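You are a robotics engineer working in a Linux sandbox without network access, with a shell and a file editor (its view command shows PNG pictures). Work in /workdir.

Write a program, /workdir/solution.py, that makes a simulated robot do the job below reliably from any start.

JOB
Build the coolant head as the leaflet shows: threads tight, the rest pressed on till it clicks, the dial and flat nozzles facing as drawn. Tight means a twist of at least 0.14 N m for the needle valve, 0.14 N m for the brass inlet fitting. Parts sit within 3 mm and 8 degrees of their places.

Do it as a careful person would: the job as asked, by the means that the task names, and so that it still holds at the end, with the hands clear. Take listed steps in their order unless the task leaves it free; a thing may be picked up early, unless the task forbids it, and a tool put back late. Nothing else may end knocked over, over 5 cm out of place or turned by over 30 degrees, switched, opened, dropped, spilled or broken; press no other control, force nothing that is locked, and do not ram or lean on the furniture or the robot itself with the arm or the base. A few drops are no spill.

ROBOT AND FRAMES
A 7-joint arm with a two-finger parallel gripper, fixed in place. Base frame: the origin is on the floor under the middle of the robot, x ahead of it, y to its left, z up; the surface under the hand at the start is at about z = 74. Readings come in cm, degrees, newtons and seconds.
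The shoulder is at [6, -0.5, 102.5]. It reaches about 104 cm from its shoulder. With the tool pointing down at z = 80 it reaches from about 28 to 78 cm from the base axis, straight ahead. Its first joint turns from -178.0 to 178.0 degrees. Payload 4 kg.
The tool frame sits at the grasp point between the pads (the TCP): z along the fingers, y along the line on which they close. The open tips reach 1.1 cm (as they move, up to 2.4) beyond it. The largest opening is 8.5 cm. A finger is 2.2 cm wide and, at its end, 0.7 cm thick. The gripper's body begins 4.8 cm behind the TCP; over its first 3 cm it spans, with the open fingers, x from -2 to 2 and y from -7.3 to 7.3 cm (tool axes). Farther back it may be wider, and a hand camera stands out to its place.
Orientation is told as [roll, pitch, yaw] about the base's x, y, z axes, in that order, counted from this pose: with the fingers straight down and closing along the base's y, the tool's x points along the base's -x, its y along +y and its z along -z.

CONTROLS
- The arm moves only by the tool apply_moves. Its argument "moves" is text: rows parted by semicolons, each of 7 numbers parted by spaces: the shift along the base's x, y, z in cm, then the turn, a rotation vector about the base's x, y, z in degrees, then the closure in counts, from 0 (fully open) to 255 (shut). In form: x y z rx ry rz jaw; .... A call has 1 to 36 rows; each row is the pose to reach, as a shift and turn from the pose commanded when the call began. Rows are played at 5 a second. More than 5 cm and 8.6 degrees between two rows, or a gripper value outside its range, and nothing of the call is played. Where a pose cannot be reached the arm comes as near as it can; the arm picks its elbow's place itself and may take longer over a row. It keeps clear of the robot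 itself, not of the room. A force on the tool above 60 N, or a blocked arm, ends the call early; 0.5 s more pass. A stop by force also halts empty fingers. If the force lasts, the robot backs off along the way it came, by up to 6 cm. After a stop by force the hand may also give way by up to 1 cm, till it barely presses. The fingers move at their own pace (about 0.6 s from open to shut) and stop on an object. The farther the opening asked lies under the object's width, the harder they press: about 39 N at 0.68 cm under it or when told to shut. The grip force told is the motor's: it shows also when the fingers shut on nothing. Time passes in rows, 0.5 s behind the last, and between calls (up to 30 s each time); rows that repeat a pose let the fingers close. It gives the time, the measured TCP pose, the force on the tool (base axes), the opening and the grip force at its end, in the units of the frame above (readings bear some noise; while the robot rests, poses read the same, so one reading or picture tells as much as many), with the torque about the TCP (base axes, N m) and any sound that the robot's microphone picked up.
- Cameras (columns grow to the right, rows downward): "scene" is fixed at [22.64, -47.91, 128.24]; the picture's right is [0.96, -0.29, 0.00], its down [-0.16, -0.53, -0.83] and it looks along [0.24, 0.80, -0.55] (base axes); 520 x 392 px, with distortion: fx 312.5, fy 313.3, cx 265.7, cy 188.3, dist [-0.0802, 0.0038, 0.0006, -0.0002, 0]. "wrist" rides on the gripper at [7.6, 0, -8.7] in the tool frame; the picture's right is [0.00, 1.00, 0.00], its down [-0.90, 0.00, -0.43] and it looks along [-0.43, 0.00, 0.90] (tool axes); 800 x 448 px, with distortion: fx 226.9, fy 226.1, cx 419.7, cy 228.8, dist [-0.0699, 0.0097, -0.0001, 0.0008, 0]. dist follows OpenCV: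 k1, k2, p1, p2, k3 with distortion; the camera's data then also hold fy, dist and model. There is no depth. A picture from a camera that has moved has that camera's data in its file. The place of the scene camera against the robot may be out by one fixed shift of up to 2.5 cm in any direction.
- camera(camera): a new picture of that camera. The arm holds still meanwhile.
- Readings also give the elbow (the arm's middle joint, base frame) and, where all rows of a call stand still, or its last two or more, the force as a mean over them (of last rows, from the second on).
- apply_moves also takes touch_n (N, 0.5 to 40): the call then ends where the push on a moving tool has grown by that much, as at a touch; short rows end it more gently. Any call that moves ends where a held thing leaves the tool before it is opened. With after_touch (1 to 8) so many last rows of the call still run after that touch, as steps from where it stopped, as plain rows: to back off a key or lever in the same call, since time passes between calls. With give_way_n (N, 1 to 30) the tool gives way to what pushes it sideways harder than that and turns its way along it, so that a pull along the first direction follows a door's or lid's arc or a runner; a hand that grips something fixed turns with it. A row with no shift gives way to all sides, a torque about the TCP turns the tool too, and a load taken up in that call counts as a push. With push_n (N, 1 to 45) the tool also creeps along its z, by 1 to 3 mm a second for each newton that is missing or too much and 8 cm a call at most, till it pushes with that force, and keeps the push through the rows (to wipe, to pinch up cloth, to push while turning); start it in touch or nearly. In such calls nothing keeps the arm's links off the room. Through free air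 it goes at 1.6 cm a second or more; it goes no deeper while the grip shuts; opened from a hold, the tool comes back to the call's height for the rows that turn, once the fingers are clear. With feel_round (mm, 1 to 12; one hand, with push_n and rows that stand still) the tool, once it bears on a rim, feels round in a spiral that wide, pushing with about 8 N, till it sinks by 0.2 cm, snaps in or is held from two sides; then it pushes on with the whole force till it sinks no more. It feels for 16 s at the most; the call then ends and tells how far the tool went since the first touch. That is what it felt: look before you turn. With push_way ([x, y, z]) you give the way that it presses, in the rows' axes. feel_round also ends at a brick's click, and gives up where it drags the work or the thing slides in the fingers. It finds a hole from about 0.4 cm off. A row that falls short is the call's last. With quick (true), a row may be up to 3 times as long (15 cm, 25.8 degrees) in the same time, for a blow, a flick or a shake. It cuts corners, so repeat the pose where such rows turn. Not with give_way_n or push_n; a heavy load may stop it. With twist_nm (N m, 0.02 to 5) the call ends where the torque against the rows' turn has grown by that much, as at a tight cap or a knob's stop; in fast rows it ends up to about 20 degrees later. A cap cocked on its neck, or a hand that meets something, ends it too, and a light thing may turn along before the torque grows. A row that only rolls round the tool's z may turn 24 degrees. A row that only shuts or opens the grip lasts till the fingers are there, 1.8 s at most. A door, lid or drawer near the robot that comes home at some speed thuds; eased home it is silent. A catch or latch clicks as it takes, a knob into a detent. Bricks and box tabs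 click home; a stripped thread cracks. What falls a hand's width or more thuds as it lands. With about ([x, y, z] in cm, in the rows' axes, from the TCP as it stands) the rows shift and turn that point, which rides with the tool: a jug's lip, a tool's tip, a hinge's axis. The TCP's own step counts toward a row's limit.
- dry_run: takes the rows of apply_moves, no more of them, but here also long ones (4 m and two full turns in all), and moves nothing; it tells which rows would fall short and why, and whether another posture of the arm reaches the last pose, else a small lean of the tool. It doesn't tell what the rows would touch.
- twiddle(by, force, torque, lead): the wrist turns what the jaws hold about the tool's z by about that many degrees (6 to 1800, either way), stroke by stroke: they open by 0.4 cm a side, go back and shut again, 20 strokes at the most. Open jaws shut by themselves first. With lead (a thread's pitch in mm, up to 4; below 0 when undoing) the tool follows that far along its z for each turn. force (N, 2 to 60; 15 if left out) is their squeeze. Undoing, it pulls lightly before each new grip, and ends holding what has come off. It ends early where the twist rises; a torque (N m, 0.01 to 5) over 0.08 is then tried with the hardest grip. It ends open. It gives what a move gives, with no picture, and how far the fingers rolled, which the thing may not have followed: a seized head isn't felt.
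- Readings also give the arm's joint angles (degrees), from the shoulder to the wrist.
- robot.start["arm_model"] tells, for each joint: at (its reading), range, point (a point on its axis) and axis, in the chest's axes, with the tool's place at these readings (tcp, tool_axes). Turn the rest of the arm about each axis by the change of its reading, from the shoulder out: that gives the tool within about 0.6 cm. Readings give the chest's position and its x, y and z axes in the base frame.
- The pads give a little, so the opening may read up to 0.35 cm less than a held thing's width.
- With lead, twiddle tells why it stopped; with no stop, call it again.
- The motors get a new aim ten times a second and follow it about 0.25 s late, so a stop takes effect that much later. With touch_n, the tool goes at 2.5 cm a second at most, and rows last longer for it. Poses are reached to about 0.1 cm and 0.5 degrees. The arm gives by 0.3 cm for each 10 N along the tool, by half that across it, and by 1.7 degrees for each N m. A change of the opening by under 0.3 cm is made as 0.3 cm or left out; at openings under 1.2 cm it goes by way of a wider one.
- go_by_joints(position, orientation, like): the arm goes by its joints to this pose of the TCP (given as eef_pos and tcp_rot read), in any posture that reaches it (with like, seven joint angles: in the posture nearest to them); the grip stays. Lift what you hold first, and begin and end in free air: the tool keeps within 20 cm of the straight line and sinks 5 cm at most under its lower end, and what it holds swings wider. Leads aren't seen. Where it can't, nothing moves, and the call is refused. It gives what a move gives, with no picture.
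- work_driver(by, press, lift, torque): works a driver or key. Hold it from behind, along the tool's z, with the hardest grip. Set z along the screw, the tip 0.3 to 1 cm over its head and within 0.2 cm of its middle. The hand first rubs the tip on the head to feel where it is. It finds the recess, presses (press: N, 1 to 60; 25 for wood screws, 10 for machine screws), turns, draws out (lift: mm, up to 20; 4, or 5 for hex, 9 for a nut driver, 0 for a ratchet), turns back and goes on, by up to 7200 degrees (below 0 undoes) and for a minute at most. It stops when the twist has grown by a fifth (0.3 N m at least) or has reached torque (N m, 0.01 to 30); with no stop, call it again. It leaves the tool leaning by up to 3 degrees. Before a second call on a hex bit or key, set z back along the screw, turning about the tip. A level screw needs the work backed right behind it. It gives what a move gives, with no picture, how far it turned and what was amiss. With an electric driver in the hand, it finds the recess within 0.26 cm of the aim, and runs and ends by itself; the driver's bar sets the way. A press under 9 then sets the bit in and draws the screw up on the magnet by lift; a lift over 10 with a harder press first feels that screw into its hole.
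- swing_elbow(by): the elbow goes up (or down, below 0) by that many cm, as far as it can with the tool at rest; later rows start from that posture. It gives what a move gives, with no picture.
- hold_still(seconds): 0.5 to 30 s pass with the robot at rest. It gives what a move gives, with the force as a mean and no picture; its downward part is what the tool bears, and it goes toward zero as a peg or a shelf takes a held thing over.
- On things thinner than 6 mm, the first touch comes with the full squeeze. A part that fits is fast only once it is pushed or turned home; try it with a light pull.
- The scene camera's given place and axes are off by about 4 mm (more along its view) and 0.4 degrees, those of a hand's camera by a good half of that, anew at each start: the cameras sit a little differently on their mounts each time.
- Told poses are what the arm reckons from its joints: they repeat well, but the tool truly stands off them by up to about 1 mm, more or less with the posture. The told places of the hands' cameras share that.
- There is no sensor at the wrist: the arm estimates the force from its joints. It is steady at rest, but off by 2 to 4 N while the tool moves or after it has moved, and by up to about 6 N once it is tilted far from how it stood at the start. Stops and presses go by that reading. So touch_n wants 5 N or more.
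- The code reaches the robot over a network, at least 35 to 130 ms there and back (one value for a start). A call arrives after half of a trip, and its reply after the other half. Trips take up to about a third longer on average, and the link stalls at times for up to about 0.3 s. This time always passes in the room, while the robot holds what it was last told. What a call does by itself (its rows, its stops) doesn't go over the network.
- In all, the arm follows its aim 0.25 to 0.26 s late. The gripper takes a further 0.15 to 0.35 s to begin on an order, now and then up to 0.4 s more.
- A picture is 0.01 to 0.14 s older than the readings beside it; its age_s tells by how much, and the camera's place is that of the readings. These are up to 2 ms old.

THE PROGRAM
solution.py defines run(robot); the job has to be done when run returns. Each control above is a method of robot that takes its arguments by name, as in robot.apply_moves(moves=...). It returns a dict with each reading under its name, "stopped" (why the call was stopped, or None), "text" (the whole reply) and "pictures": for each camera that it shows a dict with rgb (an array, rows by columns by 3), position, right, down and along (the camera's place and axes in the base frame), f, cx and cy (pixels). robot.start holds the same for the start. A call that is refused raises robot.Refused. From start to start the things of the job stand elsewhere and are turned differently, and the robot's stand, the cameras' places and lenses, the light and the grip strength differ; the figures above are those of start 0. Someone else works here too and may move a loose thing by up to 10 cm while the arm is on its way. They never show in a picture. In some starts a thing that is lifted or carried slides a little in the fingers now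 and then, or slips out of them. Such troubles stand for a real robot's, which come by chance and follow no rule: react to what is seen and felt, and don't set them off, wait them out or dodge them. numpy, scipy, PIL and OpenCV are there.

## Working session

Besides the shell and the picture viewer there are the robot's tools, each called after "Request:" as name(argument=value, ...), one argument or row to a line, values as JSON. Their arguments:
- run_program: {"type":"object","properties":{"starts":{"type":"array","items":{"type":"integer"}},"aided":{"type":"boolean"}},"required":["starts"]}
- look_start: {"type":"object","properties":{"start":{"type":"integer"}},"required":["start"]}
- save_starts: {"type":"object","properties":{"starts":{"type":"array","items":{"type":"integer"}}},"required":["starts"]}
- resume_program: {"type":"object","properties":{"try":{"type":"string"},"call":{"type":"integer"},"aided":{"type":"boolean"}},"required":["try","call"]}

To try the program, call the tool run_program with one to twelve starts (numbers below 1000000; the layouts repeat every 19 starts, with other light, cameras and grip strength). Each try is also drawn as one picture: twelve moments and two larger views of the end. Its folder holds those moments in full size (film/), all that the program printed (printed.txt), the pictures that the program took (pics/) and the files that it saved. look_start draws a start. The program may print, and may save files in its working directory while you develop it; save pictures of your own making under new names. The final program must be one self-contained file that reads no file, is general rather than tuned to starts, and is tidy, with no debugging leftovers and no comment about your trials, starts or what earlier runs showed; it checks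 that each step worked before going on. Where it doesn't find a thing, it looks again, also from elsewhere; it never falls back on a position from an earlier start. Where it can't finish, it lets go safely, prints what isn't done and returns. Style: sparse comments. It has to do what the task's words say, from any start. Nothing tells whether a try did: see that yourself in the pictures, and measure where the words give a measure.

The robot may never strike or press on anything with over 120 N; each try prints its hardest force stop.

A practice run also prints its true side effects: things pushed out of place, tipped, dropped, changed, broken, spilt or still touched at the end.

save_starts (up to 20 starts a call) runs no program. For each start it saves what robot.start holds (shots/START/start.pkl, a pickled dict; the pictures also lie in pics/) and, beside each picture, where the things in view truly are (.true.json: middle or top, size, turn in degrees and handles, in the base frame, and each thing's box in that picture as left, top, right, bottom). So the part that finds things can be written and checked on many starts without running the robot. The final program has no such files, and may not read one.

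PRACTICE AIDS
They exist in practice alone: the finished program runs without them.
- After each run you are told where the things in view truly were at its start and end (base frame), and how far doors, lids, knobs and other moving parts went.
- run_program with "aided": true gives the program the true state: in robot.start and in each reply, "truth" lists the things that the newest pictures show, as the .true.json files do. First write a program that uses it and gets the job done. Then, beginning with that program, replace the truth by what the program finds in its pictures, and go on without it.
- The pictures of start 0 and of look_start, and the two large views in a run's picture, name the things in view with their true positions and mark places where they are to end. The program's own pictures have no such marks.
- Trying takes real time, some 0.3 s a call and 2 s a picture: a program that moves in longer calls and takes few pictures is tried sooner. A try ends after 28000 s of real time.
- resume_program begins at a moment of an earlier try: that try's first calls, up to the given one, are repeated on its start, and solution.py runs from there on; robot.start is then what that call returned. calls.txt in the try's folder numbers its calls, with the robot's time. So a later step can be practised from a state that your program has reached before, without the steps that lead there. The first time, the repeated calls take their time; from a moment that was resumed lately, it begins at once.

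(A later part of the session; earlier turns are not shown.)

```bash
cd /workdir; mkdir -p dev; cat > dev/base.py <<'E'
import numpy as np, cv2, pickle
from scipy.spatial.transform import Rotation as Rot
R0 = np.diag([-1.0, 1.0, -1.0])
def unit(v):
    v=np.asarray(v,float); return v/np.linalg.norm(v)
def rpy2R(a): return Rot.from_euler('xyz', a, degrees=True).as_matrix() @ R0
def R2rpy(R): return Rot.from_matrix(R @ R0).as_euler('xyz', degrees=True)
class Arm:
    def __init__(s, robot):
        s.r=robot; s.last=robot.start
        s.p=np.array(s.last['eef_pos'],float); s.R=rpy2R(s.last['tcp_rot']); s.jaw=0
    def rows(s,p,R,jaw,step=4.5,astep=8):
        d=np.asarray(p,float)-s.p; rv=Rot.from_matrix(R@s.R.T).as_rotvec(degrees=True)
        n=int(max(1,np.ceil(np.linalg.norm(d)/step),np.ceil(np.linalg.norm(rv)/astep)))
        return [list(d*k/n)+list(rv*k/n)+[jaw] for k in range(1,n+1)]
    def go(s,p=None,R=None,jaw=None,step=4.5,astep=8,hold=0,**kw):
        p=s.p if p is None else np.asarray(p,float); R=s.R if R is None else R; jaw=s.jaw if jaw is None else jaw
        rows=s.rows(p,R,jaw,step,astep); rows+= [rows[-1]]*hold
        o=s.r.apply_moves(moves='; '.join(' '.join('%.3f'%v for v in r[:6])+' %d'%r[6] for r in rows),**kw)
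        s.last=o; s.jaw=jaw
        if o['stopped'] or kw:
            s.p=np.array(o['eef_pos'],float); s.R=rpy2R(o['tcp_rot'])
        else: s.p=p; s.R=R
        return o
    def dry(s,p,R):
        d=np.asarray(p,float)-s.p; rv=Rot.from_matrix(R@s.R.T).as_rotvec(degrees=True)
        return s.r.dry_run(moves=' '.join('%.3f'%v for v in list(d)+list(rv))+' %d'%s.jaw)
    def pic(s,c='wrist'):
        return s.r.camera(camera=c)['pictures'][c]
E
cat > dev/e1.py <<'E'
def run(robot):
    a=Arm(robot)
    print(robot.start.get('truth'))
    o=a.go([55,20,112],rpy2R([0,-25,0]))
    print(o['text']); print(o.keys(), o['pictures'].keys())
    a.pic()
    o=a.go([72,25,101],rpy2R([0,-35,0]))
    print(o['text'])
    a.pic(); a.pic('scene')
    print(a.dry([60,25,80],rpy2R([0,-90,0])))
    print(a.dry([60,25,80],rpy2R([0,45,0])))
E
cat dev/base.py dev/e1.py > solution.py
```

```text
(no output)
```

Request:
run_program(
  starts=[0],
  aided=true,
)

```text
start 0: the program ran to its end; ended at 6 s after 7 calls; force stops 0; side effects: none; picture: runs/003_start0/film.png
truly, at the start (base frame, cm): needle valve middle [46.4, 34.4, 75.1], turned -153.0 degrees; needle valve middle [49.1, 22.6, 75.1], turned -143.0 degrees; needle valve middle [67.4, 28.3, 75.1], turned -86.0 degrees; needle valve middle [67.1, 20.2, 75.1], turned 118.0 degrees; brass inlet fitting middle [69.7, 36.9, 75.2], turned -151.0 degrees; black stopper middle [65.8, 13.6, 75.0], turned 24.0 degrees; pressure gauge middle [43.0, 16.0, 75.1], turned 87.0 degrees; stub coolant hose middle [53.4, -13.3, 75.0], turned -111.0 degrees; short coolant hose middle [68.3, -1.6, 79.6], turned -90.0 degrees; medium coolant hose middle [68.4, -16.0, 81.1], turned -90.0 degrees; long coolant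 hose middle [68.4, -6.4, 82.5], turned -90.0 degrees; needle nozzle middle [62.0, -25.1, 74.7], turned 77.0 degrees; round nozzle middle [45.1, 1.6, 74.9], turned -97.0 degrees; flat nozzle middle [42.3, -8.6, 74.8], turned -61.0 degrees; fan nozzle middle [68.9, -23.3, 74.8], turned -7.0 degrees; hose block middle [68.4, -6.4, 75.2], turned -90.0 degrees
truly, at the end (base frame, cm): needle valve middle [46.4, 34.4, 75.1], turned -153.0 degrees; needle valve middle [49.1, 22.6, 75.1], turned -143.0 degrees; needle valve middle [67.4, 28.3, 75.1], turned -86.0 degrees; needle valve middle [67.1, 20.2, 75.1], turned 118.0 degrees; brass inlet fitting middle [69.7, 36.9, 75.2], turned -151.0 degrees; black stopper middle [65.8, 13.6, 75.0], turned 24.0 degrees; pressure gauge middle [43.0, 16.0, 75.1], turned 87.0 degrees; stub coolant hose middle [53.4, -13.3, 75.0], turned -111.0 degrees; short coolant hose middle [68.3, -1.6, 79.6], turned -90.0 degrees; medium coolant hose middle [68.4, -16.0, 81.1], turned -90.0 degrees; long coolant hose middle [68.4, -6.4, 82.5], turned -90.0 degrees; needle nozzle middle [62.0, -25.1, 74.7], turned 77.0 degrees; round nozzle middle [45.1, 1.6, 74.9], turned -97.0 degrees; flat nozzle middle [42.3, -8.6, 74.8], turned -61.0 degrees; fan nozzle middle [68.9, -23.3, 74.8], turned -7.0 degrees; leaflet middle [87.5, 27.1, 87.3], turned -91.0 degrees
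degrees about the base axes)', 'would fall short': 'row 1 (row 1: joint 7 at its end (1 is at the shoulder); short by 14.3 cm and 48.0 degrees; no clear posture reaches the last pose from here; it does with the tool turned by [15.0, -21.0, -15.0] degrees about the base axes)', 'truth': [{'name': 'needle valve', 'centre': [46.4, 34.4, 75.1], 'size': [2.6, 2.6, 4.2], 'yaw': -153.0, 'tilt': 76, 'foot_top_z': [73.1, 77.1]}, {'name': 'needle valve', 'centre': [49.1, 22.6, 75.1], 'size': [2.6, 2.6, 4.2], 'yaw': -143.0, 'tilt': 76, 'foot_top_z': [73.1, 77.1]}, {'name': 'needle valve', 'centre': [67.4, 28.3, 75.1], 'size': [2.6, 2.6, 4.2], 'yaw': -86.0, 'tilt': 76, 'foot_top_z': [73.1, 77.1]}, {'name': 'needle valve', 'centre': [67.1, 20.2, 75.1], 'size': [2.6, 2.6, 4.2], 'yaw': 118.0, 'tilt': 74, 'foot_top_z': [73.3, 76.9]}, {'name': 'brass inlet fitting', 'centre': [69.7, 36.9, 75.2], 'size': [2.4, 2.8, 5.2], 'yaw': -151.0, 'tilt': 90, 'foot_top_z': [74.0, 76.4]}, {'name': 'black stopper', 'centre': [65.8, 13.6, 75.0], 'size': [2.0, 2.0, 3.1], 'yaw': 24.0, 'tilt': 90, 'foot_top_z': [74.0, 76.0]}, {'name': 'pressure gauge', 'centre': [43.0, 16.0, 75.1], 'size': [4.2, 2.2, 7.1], 'yaw': 87.0, 'tilt': 90, 'foot_top_z': [74.0, 76.2]}, {'name': 'stub coolant hose', 'centre': [53.4, -13.3, 75.0], 'size': [2.1, 2.1, 6.8], 'yaw': -111.0, 'tilt': 91, 'foot_top_z': [73.9, 76.2]}, {'name': 'short coolant hose', 'centre': [68.3, -1.6, 79.6], 'size': [2.1, 2.1, 9.7], 'yaw': -90.0, 'tilt': 0, 'foot_top_z': [74.8, 84.5]}, {'name': 'medium coolant hose', 'centre': [68.4, -16.0, 81.1], 'size': [2.1, 2.1, 12.6], 'yaw': -90.0, 'tilt': 0, 'foot_top_z': [74.8, 87.4]}, {'name': 'long coolant hose', 'centre': [68.4, -6.4, 82.5], 'size': [2.1, 2.1, 15.5], 'yaw': -90.0, 'tilt': 0, 'foot_top_z': [74.8,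 90.3]}, {'name': 'needle nozzle', 'centre': [62.0, -25.1, 74.7], 'size': [2.1, 2.1, 5.2], 'yaw': 77.0, 'tilt': 102, 'foot_top_z': [73.2, 76.3]}, {'name': 'round nozzle', 'centre': [45.1, 1.6, 74.9], 'size': [2.1, 2.1, 3.3], 'yaw': -97.0, 'tilt': 106, 'foot_top_z': [73.4, 76.3]}, {'name': 'flat nozzle', 'centre': [42.3, -8.6, 74.8], 'size': [2.5, 2.1, 3.8], 'yaw': -61.0, 'tilt': 106, 'foot_top_z': [73.3, 76.3]}, {'name': 'fan nozzle', 'centre': [68.9, -23.3, 74.8], 'size': [4.8, 2.1, 3.8], 'yaw': -7.0, 'tilt': 106, 'foot_top_z': [73.3, 76.3]}, {'name': 'leaflet', 'centre': [87.5, 27.1, 87.3], 'size': [42.0, 19.3, 26.5], 'yaw': -91.0, 'tilt': 0, 'foot_top_z': [74.0, 100.5]}], 'pictures': {}}
```

```bash
cd /workdir; ls -R runs/003_start0; cat runs/003_start0/calls.txt | cut -c1-300; cut -c1-700 runs/003_start0/printed.txt
```

```text
runs/003_start0:
calls.txt
film
film.png
pics
printed.txt
solution.py

runs/003_start0/film:
00_0s.png
01_0s.png
02_6s.png
03_6s.png
04_6s.png
05_6s.png
06_6s.png
07_6s.png
08_6s.png
09_6s.png
10_6s.png
11_6s.png

runs/003_start0/pics:
000_scene.json
000_scene.png
000_wrist.json
000_wrist.png
002_wrist.json
002_wrist.png
005_wrist.json
005_wrist.png
006_scene.json
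006_scene.png
1 3.0 s apply_moves
2 3.1 s camera
3 5.6 s apply_moves
4 5.7 s camera
5 5.8 s camera
6 5.9 s dry_run
7 6.0 s dry_run
[{'name': 'needle valve', 'centre': [46.4, 34.4, 75.1], 'size': [2.6, 2.6, 4.2], 'yaw': -153.0, 'tilt': 76, 'foot_top_z': [73.1, 77.1]}, {'name': 'needle valve', 'centre': [49.1, 22.6, 75.1], 'size': [2.6, 2.6, 4.2], 'yaw': -143.0, 'tilt': 76, 'foot_top_z': [73.1, 77.1]}, {'name': 'needle valve', 'centre': [67.4, 28.3, 75.1], 'size': [2.6, 2.6, 4.2], 'yaw': -86.0, 'tilt': 76, 'foot_top_z': [73.1, 77.1]}, {'name': 'needle valve', 'centre': [67.1, 20.2, 75.1], 'size': [2.6, 2.6, 4.2], 'yaw': 118.0, 'tilt': 74, 'foot_top_z': [73.3, 76.9]}, {'name': 'brass inlet fitting', 'centre': [69.7, 36.9, 75.2], 'size': [2.4, 2.8, 5.2], 'yaw': -151.0, 'tilt': 90, 'foot_top_z': [74.0, 76.4]}, {'name': 'blac
t: 3.0
eef_pos: [55.02, 20.1, 111.97]
tcp_rot: [-0.1, -25.1, 0.1]
contact_force: [0.3, -0.3, -0.3]
wrist_torque: [0.25, 0.08, -0.01]
finger_gap: 8.51
grasp_force: 0.0
joint angles: [81.3, 31.3, 88.5, 84.4, -33.3, 69.0, -175.2]
elbow: [10.48, 21.99, 138.08]
joints allow a turn about the tool's z of: [20.0, -360.0]
chest position: [-0.0, -0.0, 102.49]
chest axes: [[1.0, 0.0, 0.0], [0.0, 1.0, 0.0], [0.0, 0.0, 1.0]]
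dict_keys(['stopped', 'text', 't', 'eef_pos', 'tcp_rot', 'contact_force', 'wrist_torque', 'finger_gap', 'grasp_force', 'joint angles', 'elbow', "joints allow a turn about the tool's z of", 'chest position', 'chest axes', 'truth', 'pictures']) dict_keys([])
t: 5.6
eef_pos: [71.98, 24.99, 101.09]
tcp_rot: [0.2, -35.0, 0.0]
contact_force: [0.5, -0.7, -0.6]
wrist_torque: [0.37, 0.03, -0.06]
finger_gap: 8.51
grasp_force: 0.0
joint angles: [61.3, 52.5, 76.5, 74.9, -56.8, 54.3, -169.3]
elbow: [23.1, 29.09, 127.61]
joints allow a turn about the tool's z of: [10.0, -360.0]
chest position: [-0.0, -0.0, 102.49]
chest axes: [[1.0, 0.0, 0.0], [0.0, 1.0, 0.0], [0.0, 0.0, 1.0]]
{'stopped': None, 'text': 'would fall short: row 1 (row 1: joint 2, 5 at its end (1 is at the shoulder); short by 0.8 cm and 2.0 degrees; another posture of the arm reaches the last pose)', 'would fall short': 'row 1 (row 1: joint 2, 5 at its end (1 is at the shoulder); short by 0.8 cm and 2.0 degrees; another posture of the arm reaches the last pose)', 'truth': [{'name': 'needle valve', 'centre': [46.4, 34.4, 75.1], 'size': [2.6, 2.6, 4.2], 'yaw': -153.0, 'tilt': 76, 'foot_top_z': [73.1, 77.1]}, {'name': 'needle valve', 'centre': [49.1, 22.6, 75.1], 'size': [2.6, 2.6, 4.2], 'yaw': -143.0, 'tilt': 76, 'foot_top_z': [73.1, 77.1]}, {'name': 'needle valve', 'centre': [67.4, 28.3, 75.1], 'size':
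{'stopped': None, 'text': 'would fall short: row 1 (row 1: joint 7 at its end (1 is at the shoulder); short by 14.3 cm and 48.0 degrees; no clear posture reaches the last pose from here; it does with the tool turned by [15.0, -21.0, -15.0] degrees about the base axes)', 'would fall short': 'row 1 (row 1: joint 7 at its end (1 is at the shoulder); short by 14.3 cm and 48.0 degrees; no clear posture reaches the last pose from here; it does with the tool turned by [15.0, -21.0, -15.0] degrees about the base axes)', 'truth': [{'name': 'needle valve', 'centre': [46.4, 34.4, 75.1], 'size': [2.6, 2.6, 4.2], 'yaw': -153.0, 'tilt': 76, 'foot_top_z': [73.1, 77.1]}, {'name': 'needle valve', 'centre': [
```

View /workdir/runs/003_start0/film.png

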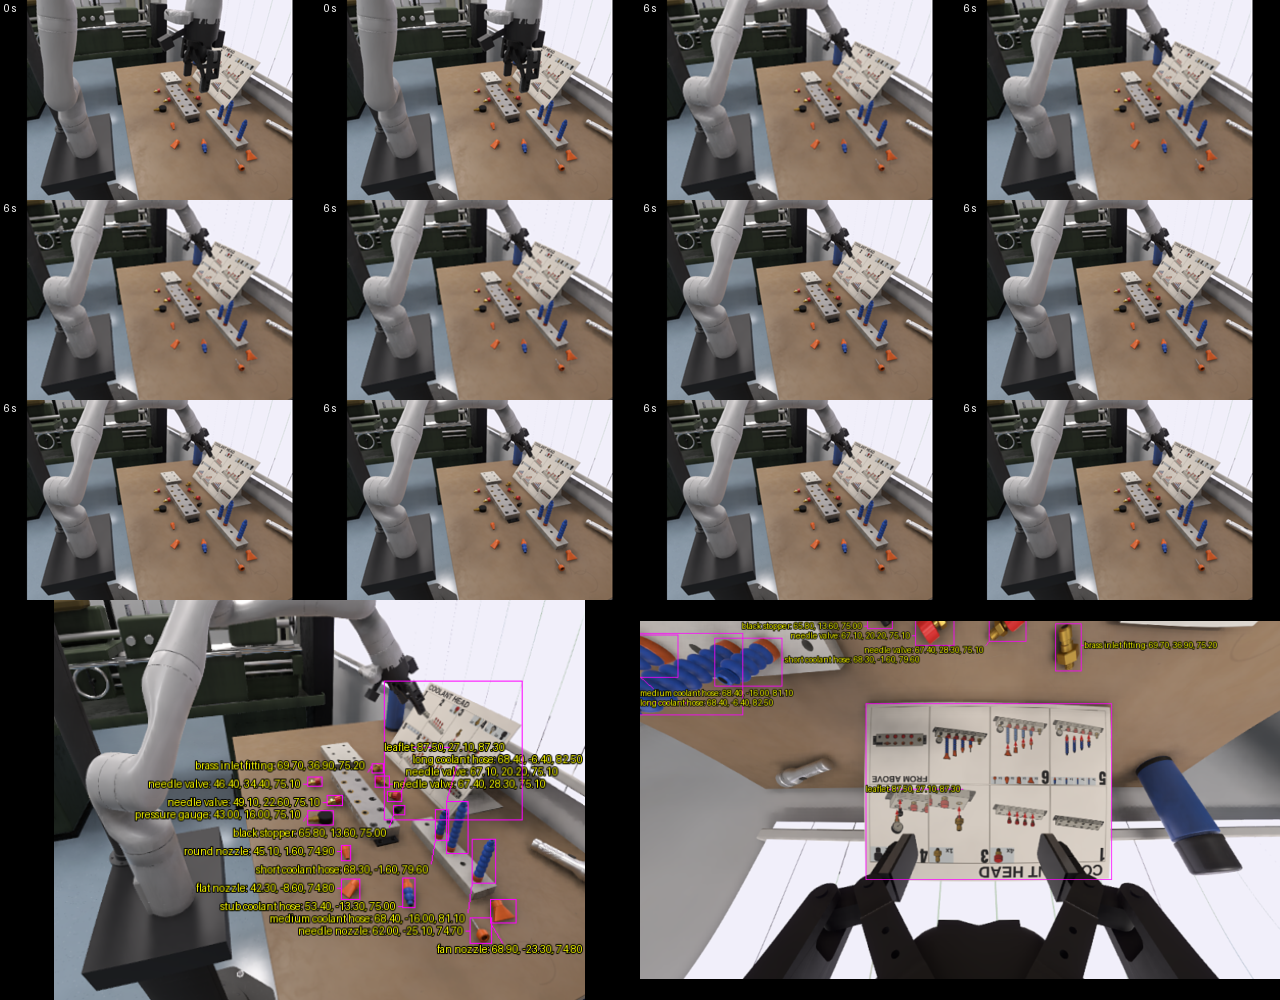

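```bash
cd /workdir; python3 -c "
import cv2
im=cv2.imread('runs/003_start0/pics/005_wrist.png')[90:335,270:600]
im=cv2.resize(im[::-1,::-1],None,fx=4,fy=4,interpolation=cv2.INTER_CUBIC)
cv2.imwrite('tmp/v.png',im)"
```

```text
(no output)
```

View /workdir/tmp/v.png

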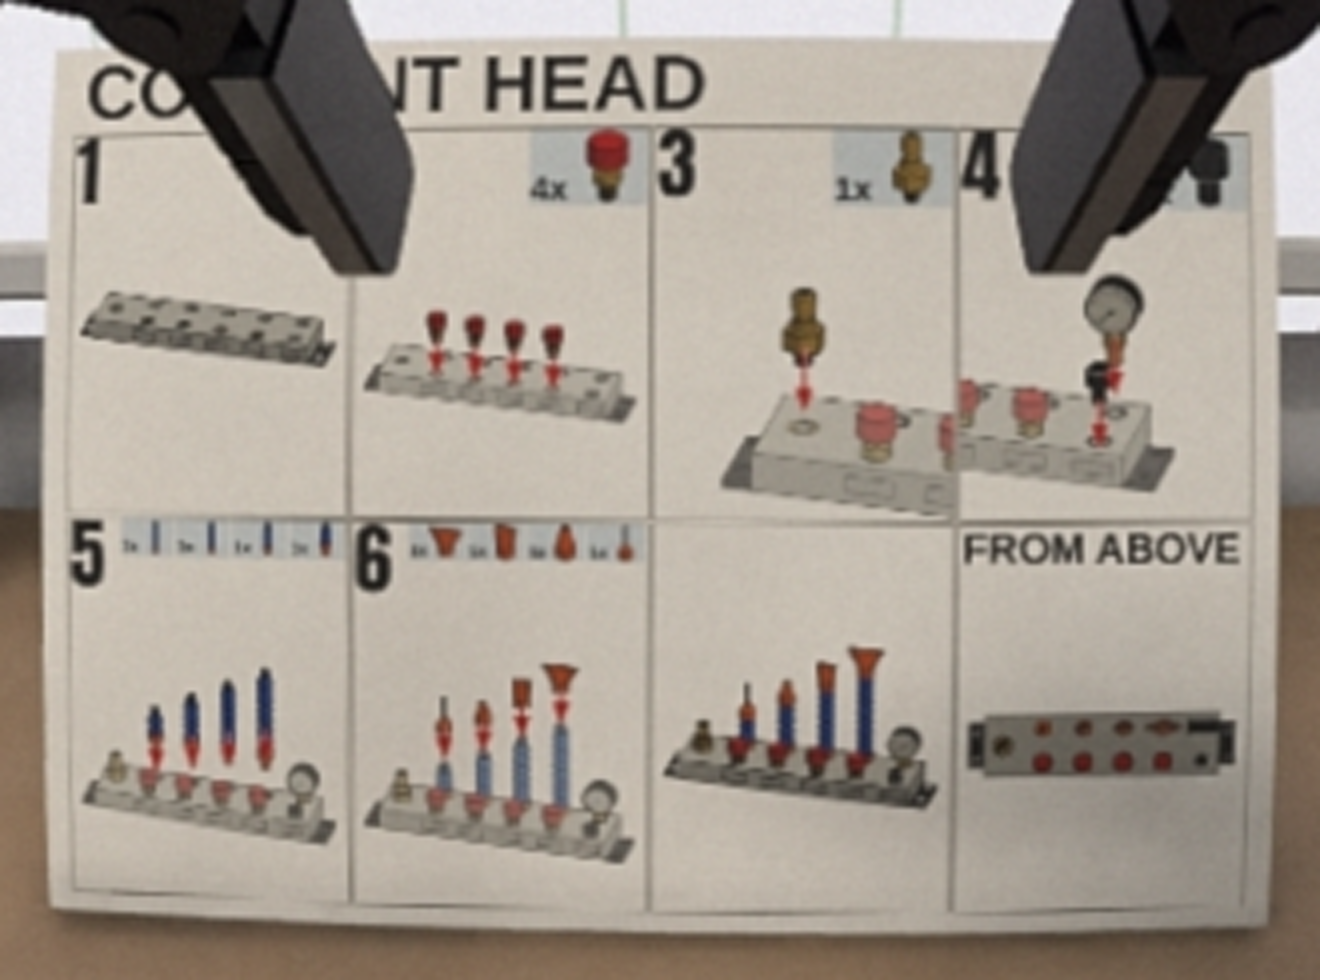

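```bash
cd /workdir; cat > dev/cam.py <<'E'
import numpy as np, cv2, json, pickle
class Cam:
    def __init__(s,p,rgb=None):
        s.rgb=p.get('rgb') if rgb is None else rgb
        s.C=np.array(p['position'],float); s.R=np.array([p['right'],p['down'],p['along']],float)
        s.K=np.array([[p['f'],0,p['cx']],[0,p.get('fy',p['f']),p['cy']],[0,0,1]]); s.d=np.array(p.get('dist',[0]*5),float)
    def proj(s,P):
        P=np.asarray(P,float); q=(P-s.C)@s.R.T; x=q[...,0]/q[...,2]; y=q[...,1]/q[...,2]
        k1,k2,p1,p2,k3=s.d; r=x*x+y*y; g=1+r*(k1+r*(k2+r*k3))
        return np.stack([s.K[0,0]*(x*g+2*p1*x*y+p2*(r+2*x*x))+s.K[0,2], s.K[1,1]*(y*g+p1*(r+2*y*y)+2*p2*x*y)+s.K[1,2]],-1)
    def ray(s,uv):
        uv=np.asarray(uv,float); n=cv2.undistortPointsIter(uv.reshape(-1,1,2),s.K,s.d,None,None,(3,50,1e-9)).reshape(-1,2)
        d=np.c_[n,np.ones(len(n))]@s.R; return (d/np.linalg.norm(d,axis=1,keepdims=True)).reshape(uv.shape[:-1]+(3,))
    def hit(s,uv,z):
        d=s.ray(uv); return s.C+d*((z-s.C[2])/d[...,2:3])
    def ortho(s,x0,x1,y0,y1,z,res):
        X,Y=np.meshgrid(np.arange(x1,x0,-1/res),np.arange(y1,y0,-1/res),indexing='ij')
        uv=s.proj(np.stack([X,Y,np.full_like(X,z)],-1)).astype(np.float32)
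        return cv2.remap(s.rgb,uv[...,0],uv[...,1],cv2.INTER_CUBIC)
def load(path):
    return Cam(json.load(open(path+'.json')),cv2.imread(path+'.png')[...,::-1].copy())
def save(path,rgb): cv2.imwrite(path,np.ascontiguousarray(rgb[...,::-1]))
def mont(ims,c):
    h,w=max(i.shape[0] for i in ims),max(i.shape[1] for i in ims)
    r=(len(ims)+c-1)//c
    o=np.zeros((r*h,c*w,3),np.uint8)
    for k,i in enumerate(ims):
        o[k//c*h:k//c*h+i.shape[0],k%c*w:k%c*w+i.shape[1]]=i
    return o
E
python3 -c "
import sys; sys.path.insert(0,'dev')
from cam import *
c=load('runs/003_start0/pics/002_wrist')
save('tmp/v.png',c.ortho(30,90,-35,70,77,12))
print(c.C)
"
```

```text
[ 44.53  20.14 116.62]
```

View /workdir/tmp/v.png

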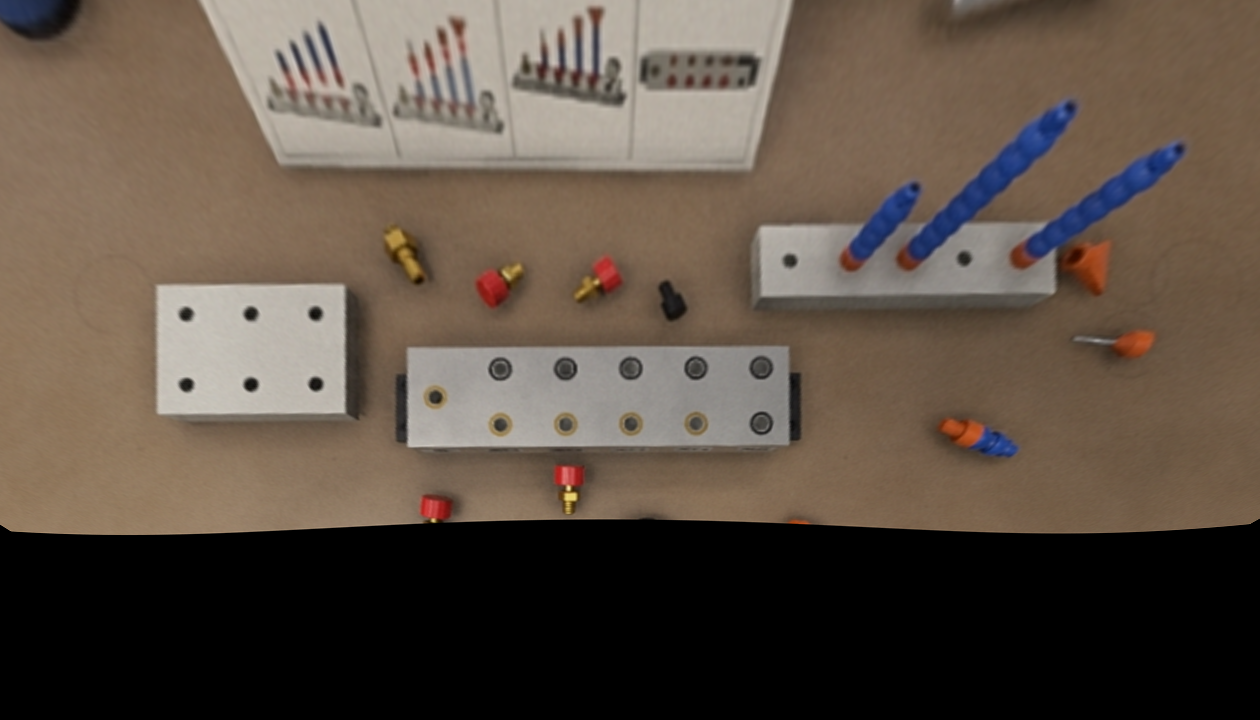

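```bash
cd /workdir; cat > dev/e2.py <<'E'
CAM=np.array([7.6,0,-8.7])
def run(robot):
    a=Arm(robot)
    def view(c,rpy):
        R=rpy2R(rpy); o=a.go(np.array(c)-R@CAM,R)
        print(c,o['eef_pos'],o['tcp_rot'],o['joint angles'],o['stopped']); a.pic()
    view([41,-8.6,88],[0,0,0])   # flat
    view([43,1.6,88],[0,0,0])   # round
    a.go(a.p+[0,0,8])
    view([51,-13.3,92],[0,0,0])   # stub
    view([38,16,89],[0,0,0])   # gauge
    view([46,22.6,91],[0,0,0])   # valve
    view([54,14,92],[0,0,0])   # manifold
    view([54,28,92],[0,0,0])   # manifold
    view([64,15,89],[0,0,0])   # stopper
    view([64,34,89],[0,0,0])   # inlet
    view([58,49,91],[0,0,0])   # block
    a.go(a.p+[-5,-10,14])
    view([40,20,86],[0,-35,0])   # manifold front
    a.go(a.p+[0,0,14])
    view([70,36,97],[0,-35,0])   # leaflet
    view([70,17,97],[0,-35,0])   # leaflet
    view([68,36,92],[0,-35,0])   # leaflet
    view([68,17,92],[0,-35,0])   # leaflet
    a.go(a.p+[-15,0,10])
    view([48,-8,98],[0,-35,0])   # hoses
    view([47,-8,86],[0,-45,0])   # hoses
    view([56,-30,100],[0,0,0])
    view([58,-28,89],[0,0,0])   # needle, fan
    a.go(a.p+[-15,0,15])
    for j in (255,200,175,130,0):
        o=a.go(jaw=j,hold=3); print(j,o['finger_gap'],o['grasp_force']); a.pic()
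E
cat dev/base.py dev/e2.py > solution.py
```

```text
(no output)
```

Request:
run_program(
  starts=[0],
)

```text
start 0: the program ran to its end; ended at 58 s after 53 calls; force stops 0; side effects: none; picture: runs/004_start0/film.png
truly, at the start (base frame, cm): needle valve middle [46.4, 34.4, 75.1], turned -153.0 degrees; needle valve middle [49.1, 22.6, 75.1], turned -143.0 degrees; needle valve middle [67.4, 28.3, 75.1], turned -86.0 degrees; needle valve middle [67.1, 20.2, 75.1], turned 118.0 degrees; brass inlet fitting middle [69.7, 36.9, 75.2], turned -151.0 degrees; black stopper middle [65.8, 13.6, 75.0], turned 24.0 degrees; pressure gauge middle [43.0, 16.0, 75.1], turned 87.0 degrees; stub coolant hose middle [53.4, -13.3, 75.0], turned -111.0 degrees; short coolant hose middle [68.3, -1.6, 79.6], turned -90.0 degrees; medium coolant hose middle [68.4, -16.0, 81.1], turned -90.0 degrees; long coolant hose middle [68.4, -6.4, 82.5], turned -90.0 degrees; needle nozzle middle [62.0, -25.1, 74.7], turned 77.0 degrees; round nozzle middle [45.1, 1.6, 74.9], turned -97.0 degrees; flat nozzle middle [42.3, -8.6, 74.8], turned -61.0 degrees; fan nozzle middle [68.9, -23.3, 74.8], turned -7.0 degrees; hose block middle [68.4, -6.4, 75.2], turned -90.0 degrees
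truly, at the end (base frame, cm): needle valve middle [46.4, 34.4, 75.1], turned -153.0 degrees; needle valve middle [49.1, 22.6, 75.1], turned -143.0 degrees; needle valve middle [67.4, 28.3, 75.1], turned -86.0 degrees; needle valve middle [67.2, 20.2, 75.1], turned 112.0 degrees; brass inlet fitting middle [69.7, 36.9, 75.2], turned -151.0 degrees; black stopper middle [65.8, 13.6, 75.0], turned 24.0 degrees; pressure gauge middle [43.0, 16.0, 75.1], turned 87.0 degrees; stub coolant hose middle [53.4, -13.3, 75.0], turned -111.0 degrees; short coolant hose middle [68.3, -1.6, 79.6], turned -90.0 degrees; medium coolant hose middle [68.4, -16.0, 81.1], turned -90.0 degrees; long coolant hose middle [68.4, -6.4, 82.5], turned -90.0 degrees; needle nozzle middle [62.0, -25.1, 74.7], turned 77.0 degrees; round nozzle middle [45.1, 1.6, 74.9], turned -97.0 degrees; flat nozzle middle [42.3, -8.6, 74.8], turned -61.0 degrees; fan nozzle middle [68.9, -23.3, 74.8], turned -7.0 degrees
[41, -8.6, 88] [48.62, -8.56, 79.24] [0.0, 0.2, -0.1] [4.3, 38.6, 23.3, 108.3, -23.6, 37.9, -146.8] None
[43, 1.6, 88] [50.57, 1.64, 79.29] [-0.1, 0.1, -0.1] [17.7, 39.5, 23.3, 106.1, -23.3, 39.2, -161.0] None
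[51, -13.3, 92] [58.56, -13.31, 83.27] [0.2, 0.1, -0.1] [0.0, 45.2, 25.4, 83.5, -21.6, 56.3, -149.1] None
[38, 16, 89] [45.55, 15.98, 80.27] [-0.1, 0.0, -0.1] [51.1, 41.5, 43.8, 110.1, -40.2, 45.0, -164.6] None
[46, 22.6, 91] [53.54, 22.63, 82.24] [-0.1, 0.3, -0.1] [53.6, 51.4, 51.3, 88.2, -43.5, 62.3, -171.8] None
[54, 14, 92] [61.63, 14.02, 83.34] [0.2, 0.2, 0.1] [38.4, 54.7, 50.1, 76.3, -42.5, 68.4, -164.9] None
[54, 28, 92] [61.64, 27.88, 83.33] [0.1, 0.1, 0.0] [52.1, 66.8, 68.9, 63.3, -59.8, 83.3, -175.1] None
[64, 15, 89] [71.58, 15.14, 80.33] [0.1, 0.1, 0.0] [31.7, 72.8, 66.3, 47.1, -61.4, 85.5, -169.5] None
[64, 34, 89] [71.55, 21.42, 80.34] [-0.1, 0.0, 0.5] [36.2, 83.2, 96.3, 40.1, -90.3, 99.3, -175.3] None
[58, 49, 91] [71.1, 22.33, 80.46] [-0.1, 0.0, 0.5] [37.3, 83.0, 96.0, 40.6, -89.9, 99.3, -175.8] None
[40, 20, 86] [56.68, -6.53, 81.42] [-0.3, -35.2, 1.0] [38.1, 76.2, 90.4, 129.4, -114.4, 83.7, -83.8] None
[70, 36, 97] [86.62, 9.5, 92.39] [-0.4, -35.0, 0.9] [34.1, 76.7, 96.4, 56.7, -96.8, 70.7, -154.1] None
[70, 17, 97] [86.67, -9.52, 92.32] [-0.4, -35.1, 0.9] [16.9, 75.1, 92.6, 56.8, -102.2, 73.8, -136.7] None
[68, 36, 92] [84.71, 9.3, 87.4] [-0.4, -35.1, 0.9] [37.7, 80.1, 94.2, 66.1, -100.4, 67.3, -147.5] None
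[68, 17, 92] [84.71, -9.53, 87.27] [-0.4, -35.1, 0.9] [20.1, 78.6, 90.9, 66.1, -106.1, 71.7, -129.6] None
[48, -8, 98] [64.7, -34.56, 93.31] [-0.2, -35.2, 1.1] [-3.3, 67.6, 89.8, 83.4, -103.0, 90.7, -92.8] None
[47, -8, 86] [64.03, -34.62, 83.33] [-0.4, -45.4, 0.9] [-4.8, 76.0, 79.6, 97.1, -121.8, 88.5, -74.5] None
[56, -30, 100] [67.28, -48.94, 87.31] [-0.3, -15.7, 0.6] [-39.4, 77.4, 86.5, 5.8, -96.3, 90.9, -135.4] None
[58, -28, 89] [69.3, -46.96, 76.42] [-0.3, -15.9, 0.6] [-29.8, 85.5, 87.1, 23.4, -98.2, 83.4, -125.9] None
255 0.0 31.2
200 1.79 0.0
175 2.7 0.0
130 4.22 0.0
0 8.51 0.1
```

```bash
cd /workdir; d=$(ls -d runs/* | tail -1); cat $d/printed.txt; ls $d/pics/*.png
```

```text
[41, -8.6, 88] [48.62, -8.56, 79.24] [0.0, 0.2, -0.1] [4.3, 38.6, 23.3, 108.3, -23.6, 37.9, -146.8] None
[43, 1.6, 88] [50.57, 1.64, 79.29] [-0.1, 0.1, -0.1] [17.7, 39.5, 23.3, 106.1, -23.3, 39.2, -161.0] None
[51, -13.3, 92] [58.56, -13.31, 83.27] [0.2, 0.1, -0.1] [0.0, 45.2, 25.4, 83.5, -21.6, 56.3, -149.1] None
[38, 16, 89] [45.55, 15.98, 80.27] [-0.1, 0.0, -0.1] [51.1, 41.5, 43.8, 110.1, -40.2, 45.0, -164.6] None
[46, 22.6, 91] [53.54, 22.63, 82.24] [-0.1, 0.3, -0.1] [53.6, 51.4, 51.3, 88.2, -43.5, 62.3, -171.8] None
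[54, 14, 92] [61.63, 14.02, 83.34] [0.2, 0.2, 0.1] [38.4, 54.7, 50.1, 76.3, -42.5, 68.4, -164.9] None
[54, 28, 92] [61.64, 27.88, 83.33] [0.1, 0.1, 0.0] [52.1, 66.8, 68.9, 63.3, -59.8, 83.3, -175.1] None
[64, 15, 89] [71.58, 15.14, 80.33] [0.1, 0.1, 0.0] [31.7, 72.8, 66.3, 47.1, -61.4, 85.5, -169.5] None
[64, 34, 89] [71.55, 21.42, 80.34] [-0.1, 0.0, 0.5] [36.2, 83.2, 96.3, 40.1, -90.3, 99.3, -175.3] None
[58, 49, 91] [71.1, 22.33, 80.46] [-0.1, 0.0, 0.5] [37.3, 83.0, 96.0, 40.6, -89.9, 99.3, -175.8] None
[40, 20, 86] [56.68, -6.53, 81.42] [-0.3, -35.2, 1.0] [38.1, 76.2, 90.4, 129.4, -114.4, 83.7, -83.8] None
[70, 36, 97] [86.62, 9.5, 92.39] [-0.4, -35.0, 0.9] [34.1, 76.7, 96.4, 56.7, -96.8, 70.7, -154.1] None
[70, 17, 97] [86.67, -9.52, 92.32] [-0.4, -35.1, 0.9] [16.9, 75.1, 92.6, 56.8, -102.2, 73.8, -136.7] None
[68, 36, 92] [84.71, 9.3, 87.4] [-0.4, -35.1, 0.9] [37.7, 80.1, 94.2, 66.1, -100.4, 67.3, -147.5] None
[68, 17, 92] [84.71, -9.53, 87.27] [-0.4, -35.1, 0.9] [20.1, 78.6, 90.9, 66.1, -106.1, 71.7, -129.6] None
[48, -8, 98] [64.7, -34.56, 93.31] [-0.2, -35.2, 1.1] [-3.3, 67.6, 89.8, 83.4, -103.0, 90.7, -92.8] None
[47, -8, 86] [64.03, -34.62, 83.33] [-0.4, -45.4, 0.9] [-4.8, 76.0, 79.6, 97.1, -121.8, 88.5, -74.5] None
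[56, -30, 100] [67.28, -48.94, 87.31] [-0.3, -15.7, 0.6] [-39.4, 77.4, 86.5, 5.8, -96.3, 90.9, -135.4] None
[58, -28, 89] [69.3, -46.96, 76.42] [-0.3, -15.9, 0.6] [-29.8, 85.5, 87.1, 23.4, -98.2, 83.4, -125.9] None
255 0.0 31.2
200 1.79 0.0
175 2.7 0.0
130 4.22 0.0
0 8.51 0.1
runs/004_start0/pics/000_scene.png
runs/004_start0/pics/000_wrist.png
runs/004_start0/pics/002_wrist.png
runs/004_start0/pics/004_wrist.png
runs/004_start0/pics/008_wrist.png
runs/004_start0/pics/010_wrist.png
runs/004_start0/pics/012_wrist.png
runs/004_start0/pics/015_wrist.png
runs/004_start0/pics/017_wrist.png
runs/004_start0/pics/019_wrist.png
runs/004_start0/pics/022_wrist.png
runs/004_start0/pics/024_wrist.png
runs/004_start0/pics/028_wrist.png
runs/004_start0/pics/031_wrist.png
runs/004_start0/pics/034_wrist.png
runs/004_start0/pics/036_wrist.png
runs/004_start0/pics/039_wrist.png
runs/004_start0/pics/042_wrist.png
runs/004_start0/pics/045_wrist.png
runs/004_start0/pics/047_wrist.png
runs/004_start0/pics/049_wrist.png
runs/004_start0/pics/053_wrist.png
runs/004_start0/pics/055_wrist.png
runs/004_start0/pics/058_wrist.png
runs/004_start0/pics/060_wrist.png
runs/004_start0/pics/062_wrist.png
```

```bash
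cd /workdir; python3 -c "
import sys; sys.path.insert(0,'dev')
from cam import *
d='runs/004_start0/pics/'
L=[('002',42.3,-8.6),('004',45.1,1.6),('008',53.4,-13.3),('010',43,16),('012',49.1,22.6),('017',65.8,13.6),('019',67.1,20.2),('019',67.4,28.3)]
ims=[load(d+n+'_wrist').ortho(x-4,x+4,y-4,y+4,75,50) for n,x,y in L]
save('tmp/v.png',mont(ims,4))
"
```

```text
(no output)
```

View /workdir/tmp/v.png

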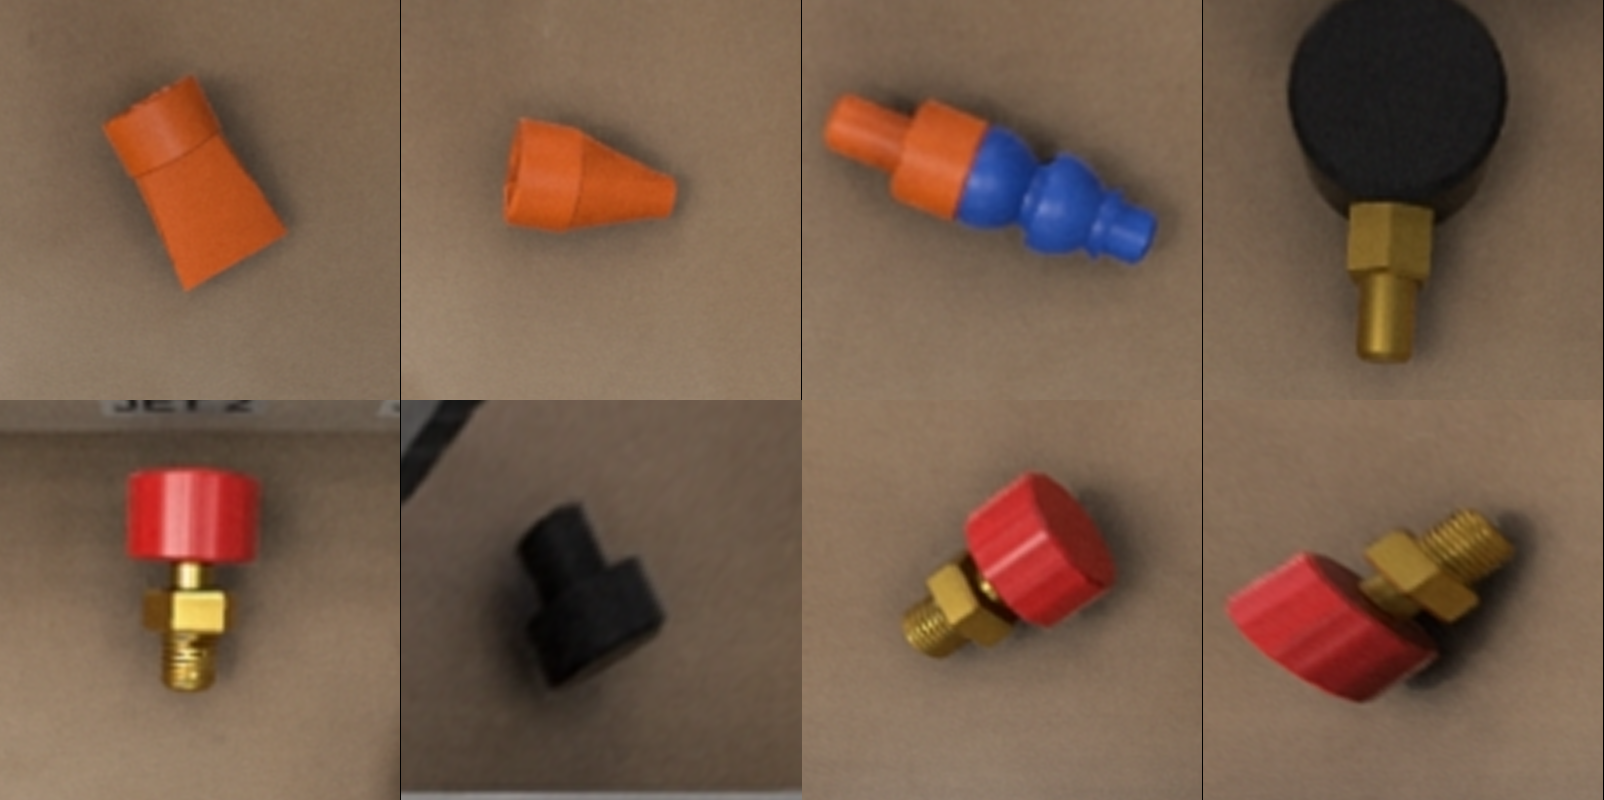

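View /workdir/runs/004_start0/pics/015_wrist.png

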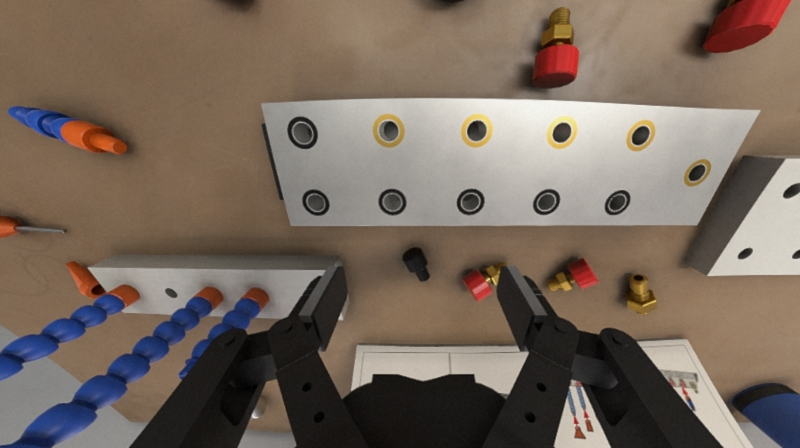

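View /workdir/runs/004_start0/pics/058_wrist.png

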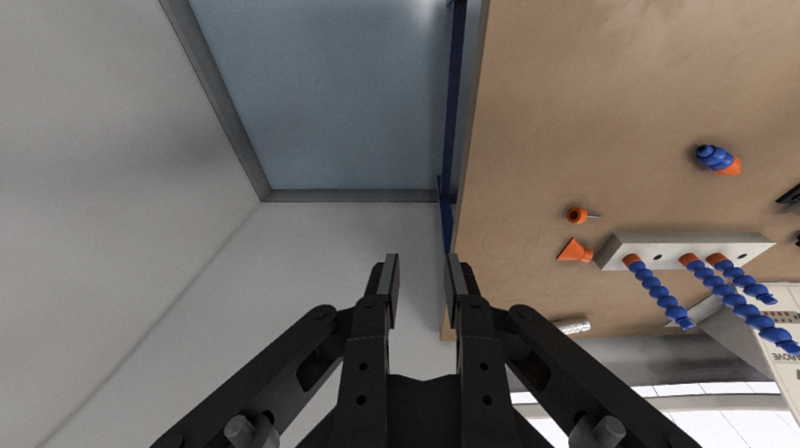

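```bash
cd /workdir; cat > dev/base.py <<'E'
import numpy as np, cv2, pickle, time
from scipy.spatial.transform import Rotation as Rot
R0 = np.diag([-1.0, 1.0, -1.0])
CAM=np.array([7.6,0,-8.7])
def unit(v):
    v=np.asarray(v,float); return v/np.linalg.norm(v)
def rpy2R(a): return Rot.from_euler('xyz', a, degrees=True).as_matrix() @ R0
def R2rpy(R): return Rot.from_matrix(R @ R0).as_euler('xyz', degrees=True)
def rot(ax,deg): return Rot.from_rotvec(unit(ax)*deg,degrees=True).as_matrix()
def tool(az,tilt):
    "camera side points to azimuth az; tilt>0 raises the camera side (fingers point toward az)"
    return rot([0,0,1],az)@rot([0,1,0],-tilt)@np.diag([1.0,-1,-1])
class Kin:
    def __init__(s,start):
        m=start['arm_model']; o=np.array(start['chest position']); A=np.array(start['chest axes']).T
        s.q0=np.radians(m['at']); s.lim=np.radians(m['range'])
        s.pt=np.array(m['point'])@A.T+o; s.ax=np.array(m['axis'])@A.T; s.ax/=np.linalg.norm(s.ax,axis=1,keepdims=True)
        s.p=np.array(start['eef_pos']); s.R=rpy2R(start['tcp_rot'])
        s.K=np.array([np.cross(np.eye(3),a) for a in s.ax]); s.K2=s.K@s.K
    def fk(s,q):
        q=np.atleast_2d(q); n=len(q); R=np.tile(np.eye(3),(n,1,1)); t=np.zeros((n,3)); P=[];A=[]
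        for j in range(7):
            P.append(R@s.pt[j]+t); A.append(R@s.ax[j]); d=(q[:,j]-s.q0[j])[:,None,None]
            R=R@(np.eye(3)+np.sin(d)*s.K[j]+(1-np.cos(d))*s.K2[j]); t=P[-1]-R@s.pt[j]
        return R@s.p+t, R@s.R, np.stack(P,1), np.stack(A,1)
    def ik(s,p,R,q,it=40,margin=np.radians(6)):
        q=np.array(np.atleast_2d(q),float)
        for _ in range(it):
            pp,RR,P,A=s.fk(q)
            e=np.c_[(p-pp)/30,Rot.from_matrix(R@RR.transpose(0,2,1)).as_rotvec()]
            J=np.concatenate([np.cross(A,pp[:,None]-P)/30,A],2).transpose(0,2,1)
            dq=(J.transpose(0,2,1)@np.linalg.solve(J@J.transpose(0,2,1)+1e-3*np.eye(6),e[...,None]))[...,0]
            dq*=np.minimum(1,0.5/(np.abs(dq).max(1,keepdims=True)+1e-9))
            q=np.clip(q+dq,s.lim[:,0]+margin,s.lim[:,1]-margin)
        return q,np.linalg.norm(e,axis=1)<0.004
    def best(s,p,R):
        az=np.arctan2(p[1],p[0]); rng=np.random.default_rng(0)
        q=np.radians([0,35,0,85,0,60,0])+rng.uniform(-1,1,(120,7))*np.radians([40,20,50,30,160,60,170]); q[:,0]+=az
        q,ok=s.ik(np.asarray(p,float),R,q)
        if not ok.any(): return None
        q=q[ok]; u=(q-s.lim.mean(1))/(np.diff(s.lim)[:,0]/2)
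        c=(u**6).sum(1)+0.3*q[:,2]**2+0.1*q[:,4]**2+(q[:,5]<0.3)*0.3
        return np.degrees(q[np.argmin(c)])
class Arm:
    def __init__(s, robot):
        s.r=robot; s.last=robot.start; s.kin=None
        if 'arm_model' in robot.start: s.kin=Kin(robot.start)
        s.p=np.array(s.last['eef_pos'],float); s.R=rpy2R(s.last['tcp_rot']); s.jaw=0 if s.last['grasp_force']<5 else 255
        if s.jaw==0: s.jaw=jawof(s.last['finger_gap'])
    def sync(s,o):
        s.last=o; s.p=np.array(o['eef_pos'],float); s.R=rpy2R(o['tcp_rot']); return o
    def rows(s,p,R,jaw,step=4.5,astep=8):
        d=np.asarray(p,float)-s.p; rv=Rot.from_matrix(R@s.R.T).as_rotvec(degrees=True)
        n=int(max(1,np.ceil(np.linalg.norm(d)/step),np.ceil(np.linalg.norm(rv)/astep)))
        return [list(d*k/n)+list(rv*k/n)+[jaw] for k in range(1,n+1)]
    def go(s,p=None,R=None,jaw=None,step=4.5,astep=8,hold=0,**kw):
        p=s.p if p is None else np.asarray(p,float); R=s.R if R is None else R; jaw=s.jaw if jaw is None else jaw
        rows=s.rows(p,R,jaw,step,astep); rows+= [rows[-1]]*hold
        o=s.r.apply_moves(moves='; '.join(' '.join('%.3f'%v for v in r[:6])+' %d'%r[6] for r in rows),**kw)
        s.last=o; s.jaw=jaw
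        if o['stopped'] or kw or np.linalg.norm(p-o['eef_pos'])>0.6: s.sync(o)
        else: s.p=p; s.R=R
        return o
    def jump(s,p,R):
        q=s.kin.best(p,R)
        if q is None: raise RuntimeError('no ik %s'%p)
        o=s.r.go_by_joints(position=[float(v) for v in p],orientation=[float(v) for v in R2rpy(R)],like=[float(v) for v in q])
        print('jump',np.round(q),o['joint angles'],o['t'])
        s.last=o; s.p=np.array(p,float); s.R=R; return o
    def pic(s,c='wrist'):
        return s.r.camera(camera=c)['pictures'][c]
def jawof(g): return int(round(np.interp(g,[0,1.79,2.7,4.22,8.51],[252,200,175,130,0])))
def show(tag,o):
    print(tag,'|',' '.join(l for l in o['text'].split('\n') if not l.startswith(('chest','elbow','joints allow'))))
E
cat > dev/e3.py <<'E'
def run(robot):
    a=Arm(robot)
    def view(c,R,n=None):
        o=a.go(np.array(c)-R@CAM,R)
        print(c,o['eef_pos'],o['tcp_rot'],o['joint angles'],o['stopped']); a.pic()
    show('j',a.jump([34,-24,112],tool(0,0))); a.pic('scene')
    show('g',a.go([30,-24,108],tool(-17,0))); a.pic('scene')
    show('g',a.go([30,-24,108],tool(73,0),jaw=175,hold=2)); a.pic('scene')
    show('g',a.go([30,-24,108],tool(-107,0),jaw=175,hold=2)); a.pic('scene')
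    a.go([50,-25,100],tool(0,0),jaw=0)
    view([64,-26,90],tool(0,0))
    a.go(a.p+[0,-5,14])
    view([69,-27,92],tool(-30,0))
    view([70,-34,86],tool(-90,-20))
    a.go(a.p+[-10,-5,18])
    view([50,-20,108],tool(0,25))
    view([55,20,108],tool(0,25))
    view([57,20,93],tool(0,25))
    view([60,20,95],tool(90,25))
    view([60,20,95],tool(-90,25))
    view([70,36,92],tool(0,0))
    view([62,48,92],tool(0,0))
    a.go(a.p+[0,-20,18])
    a.jump([52,20,105],tool(170,-35))
    view([41,20,86],tool(180,-35))
    view([41,20,100],tool(180,-35))
    for y in (36,18):
        view([70,y,97],tool(180,-35))
        view([68,y,91],tool(180,-35))
    view([48,0,100],tool(180,-35))
    view([50,-8,88],tool(180,-50))
E
cat dev/base.py dev/e3.py > solution.py
```

```text
(no output)
```

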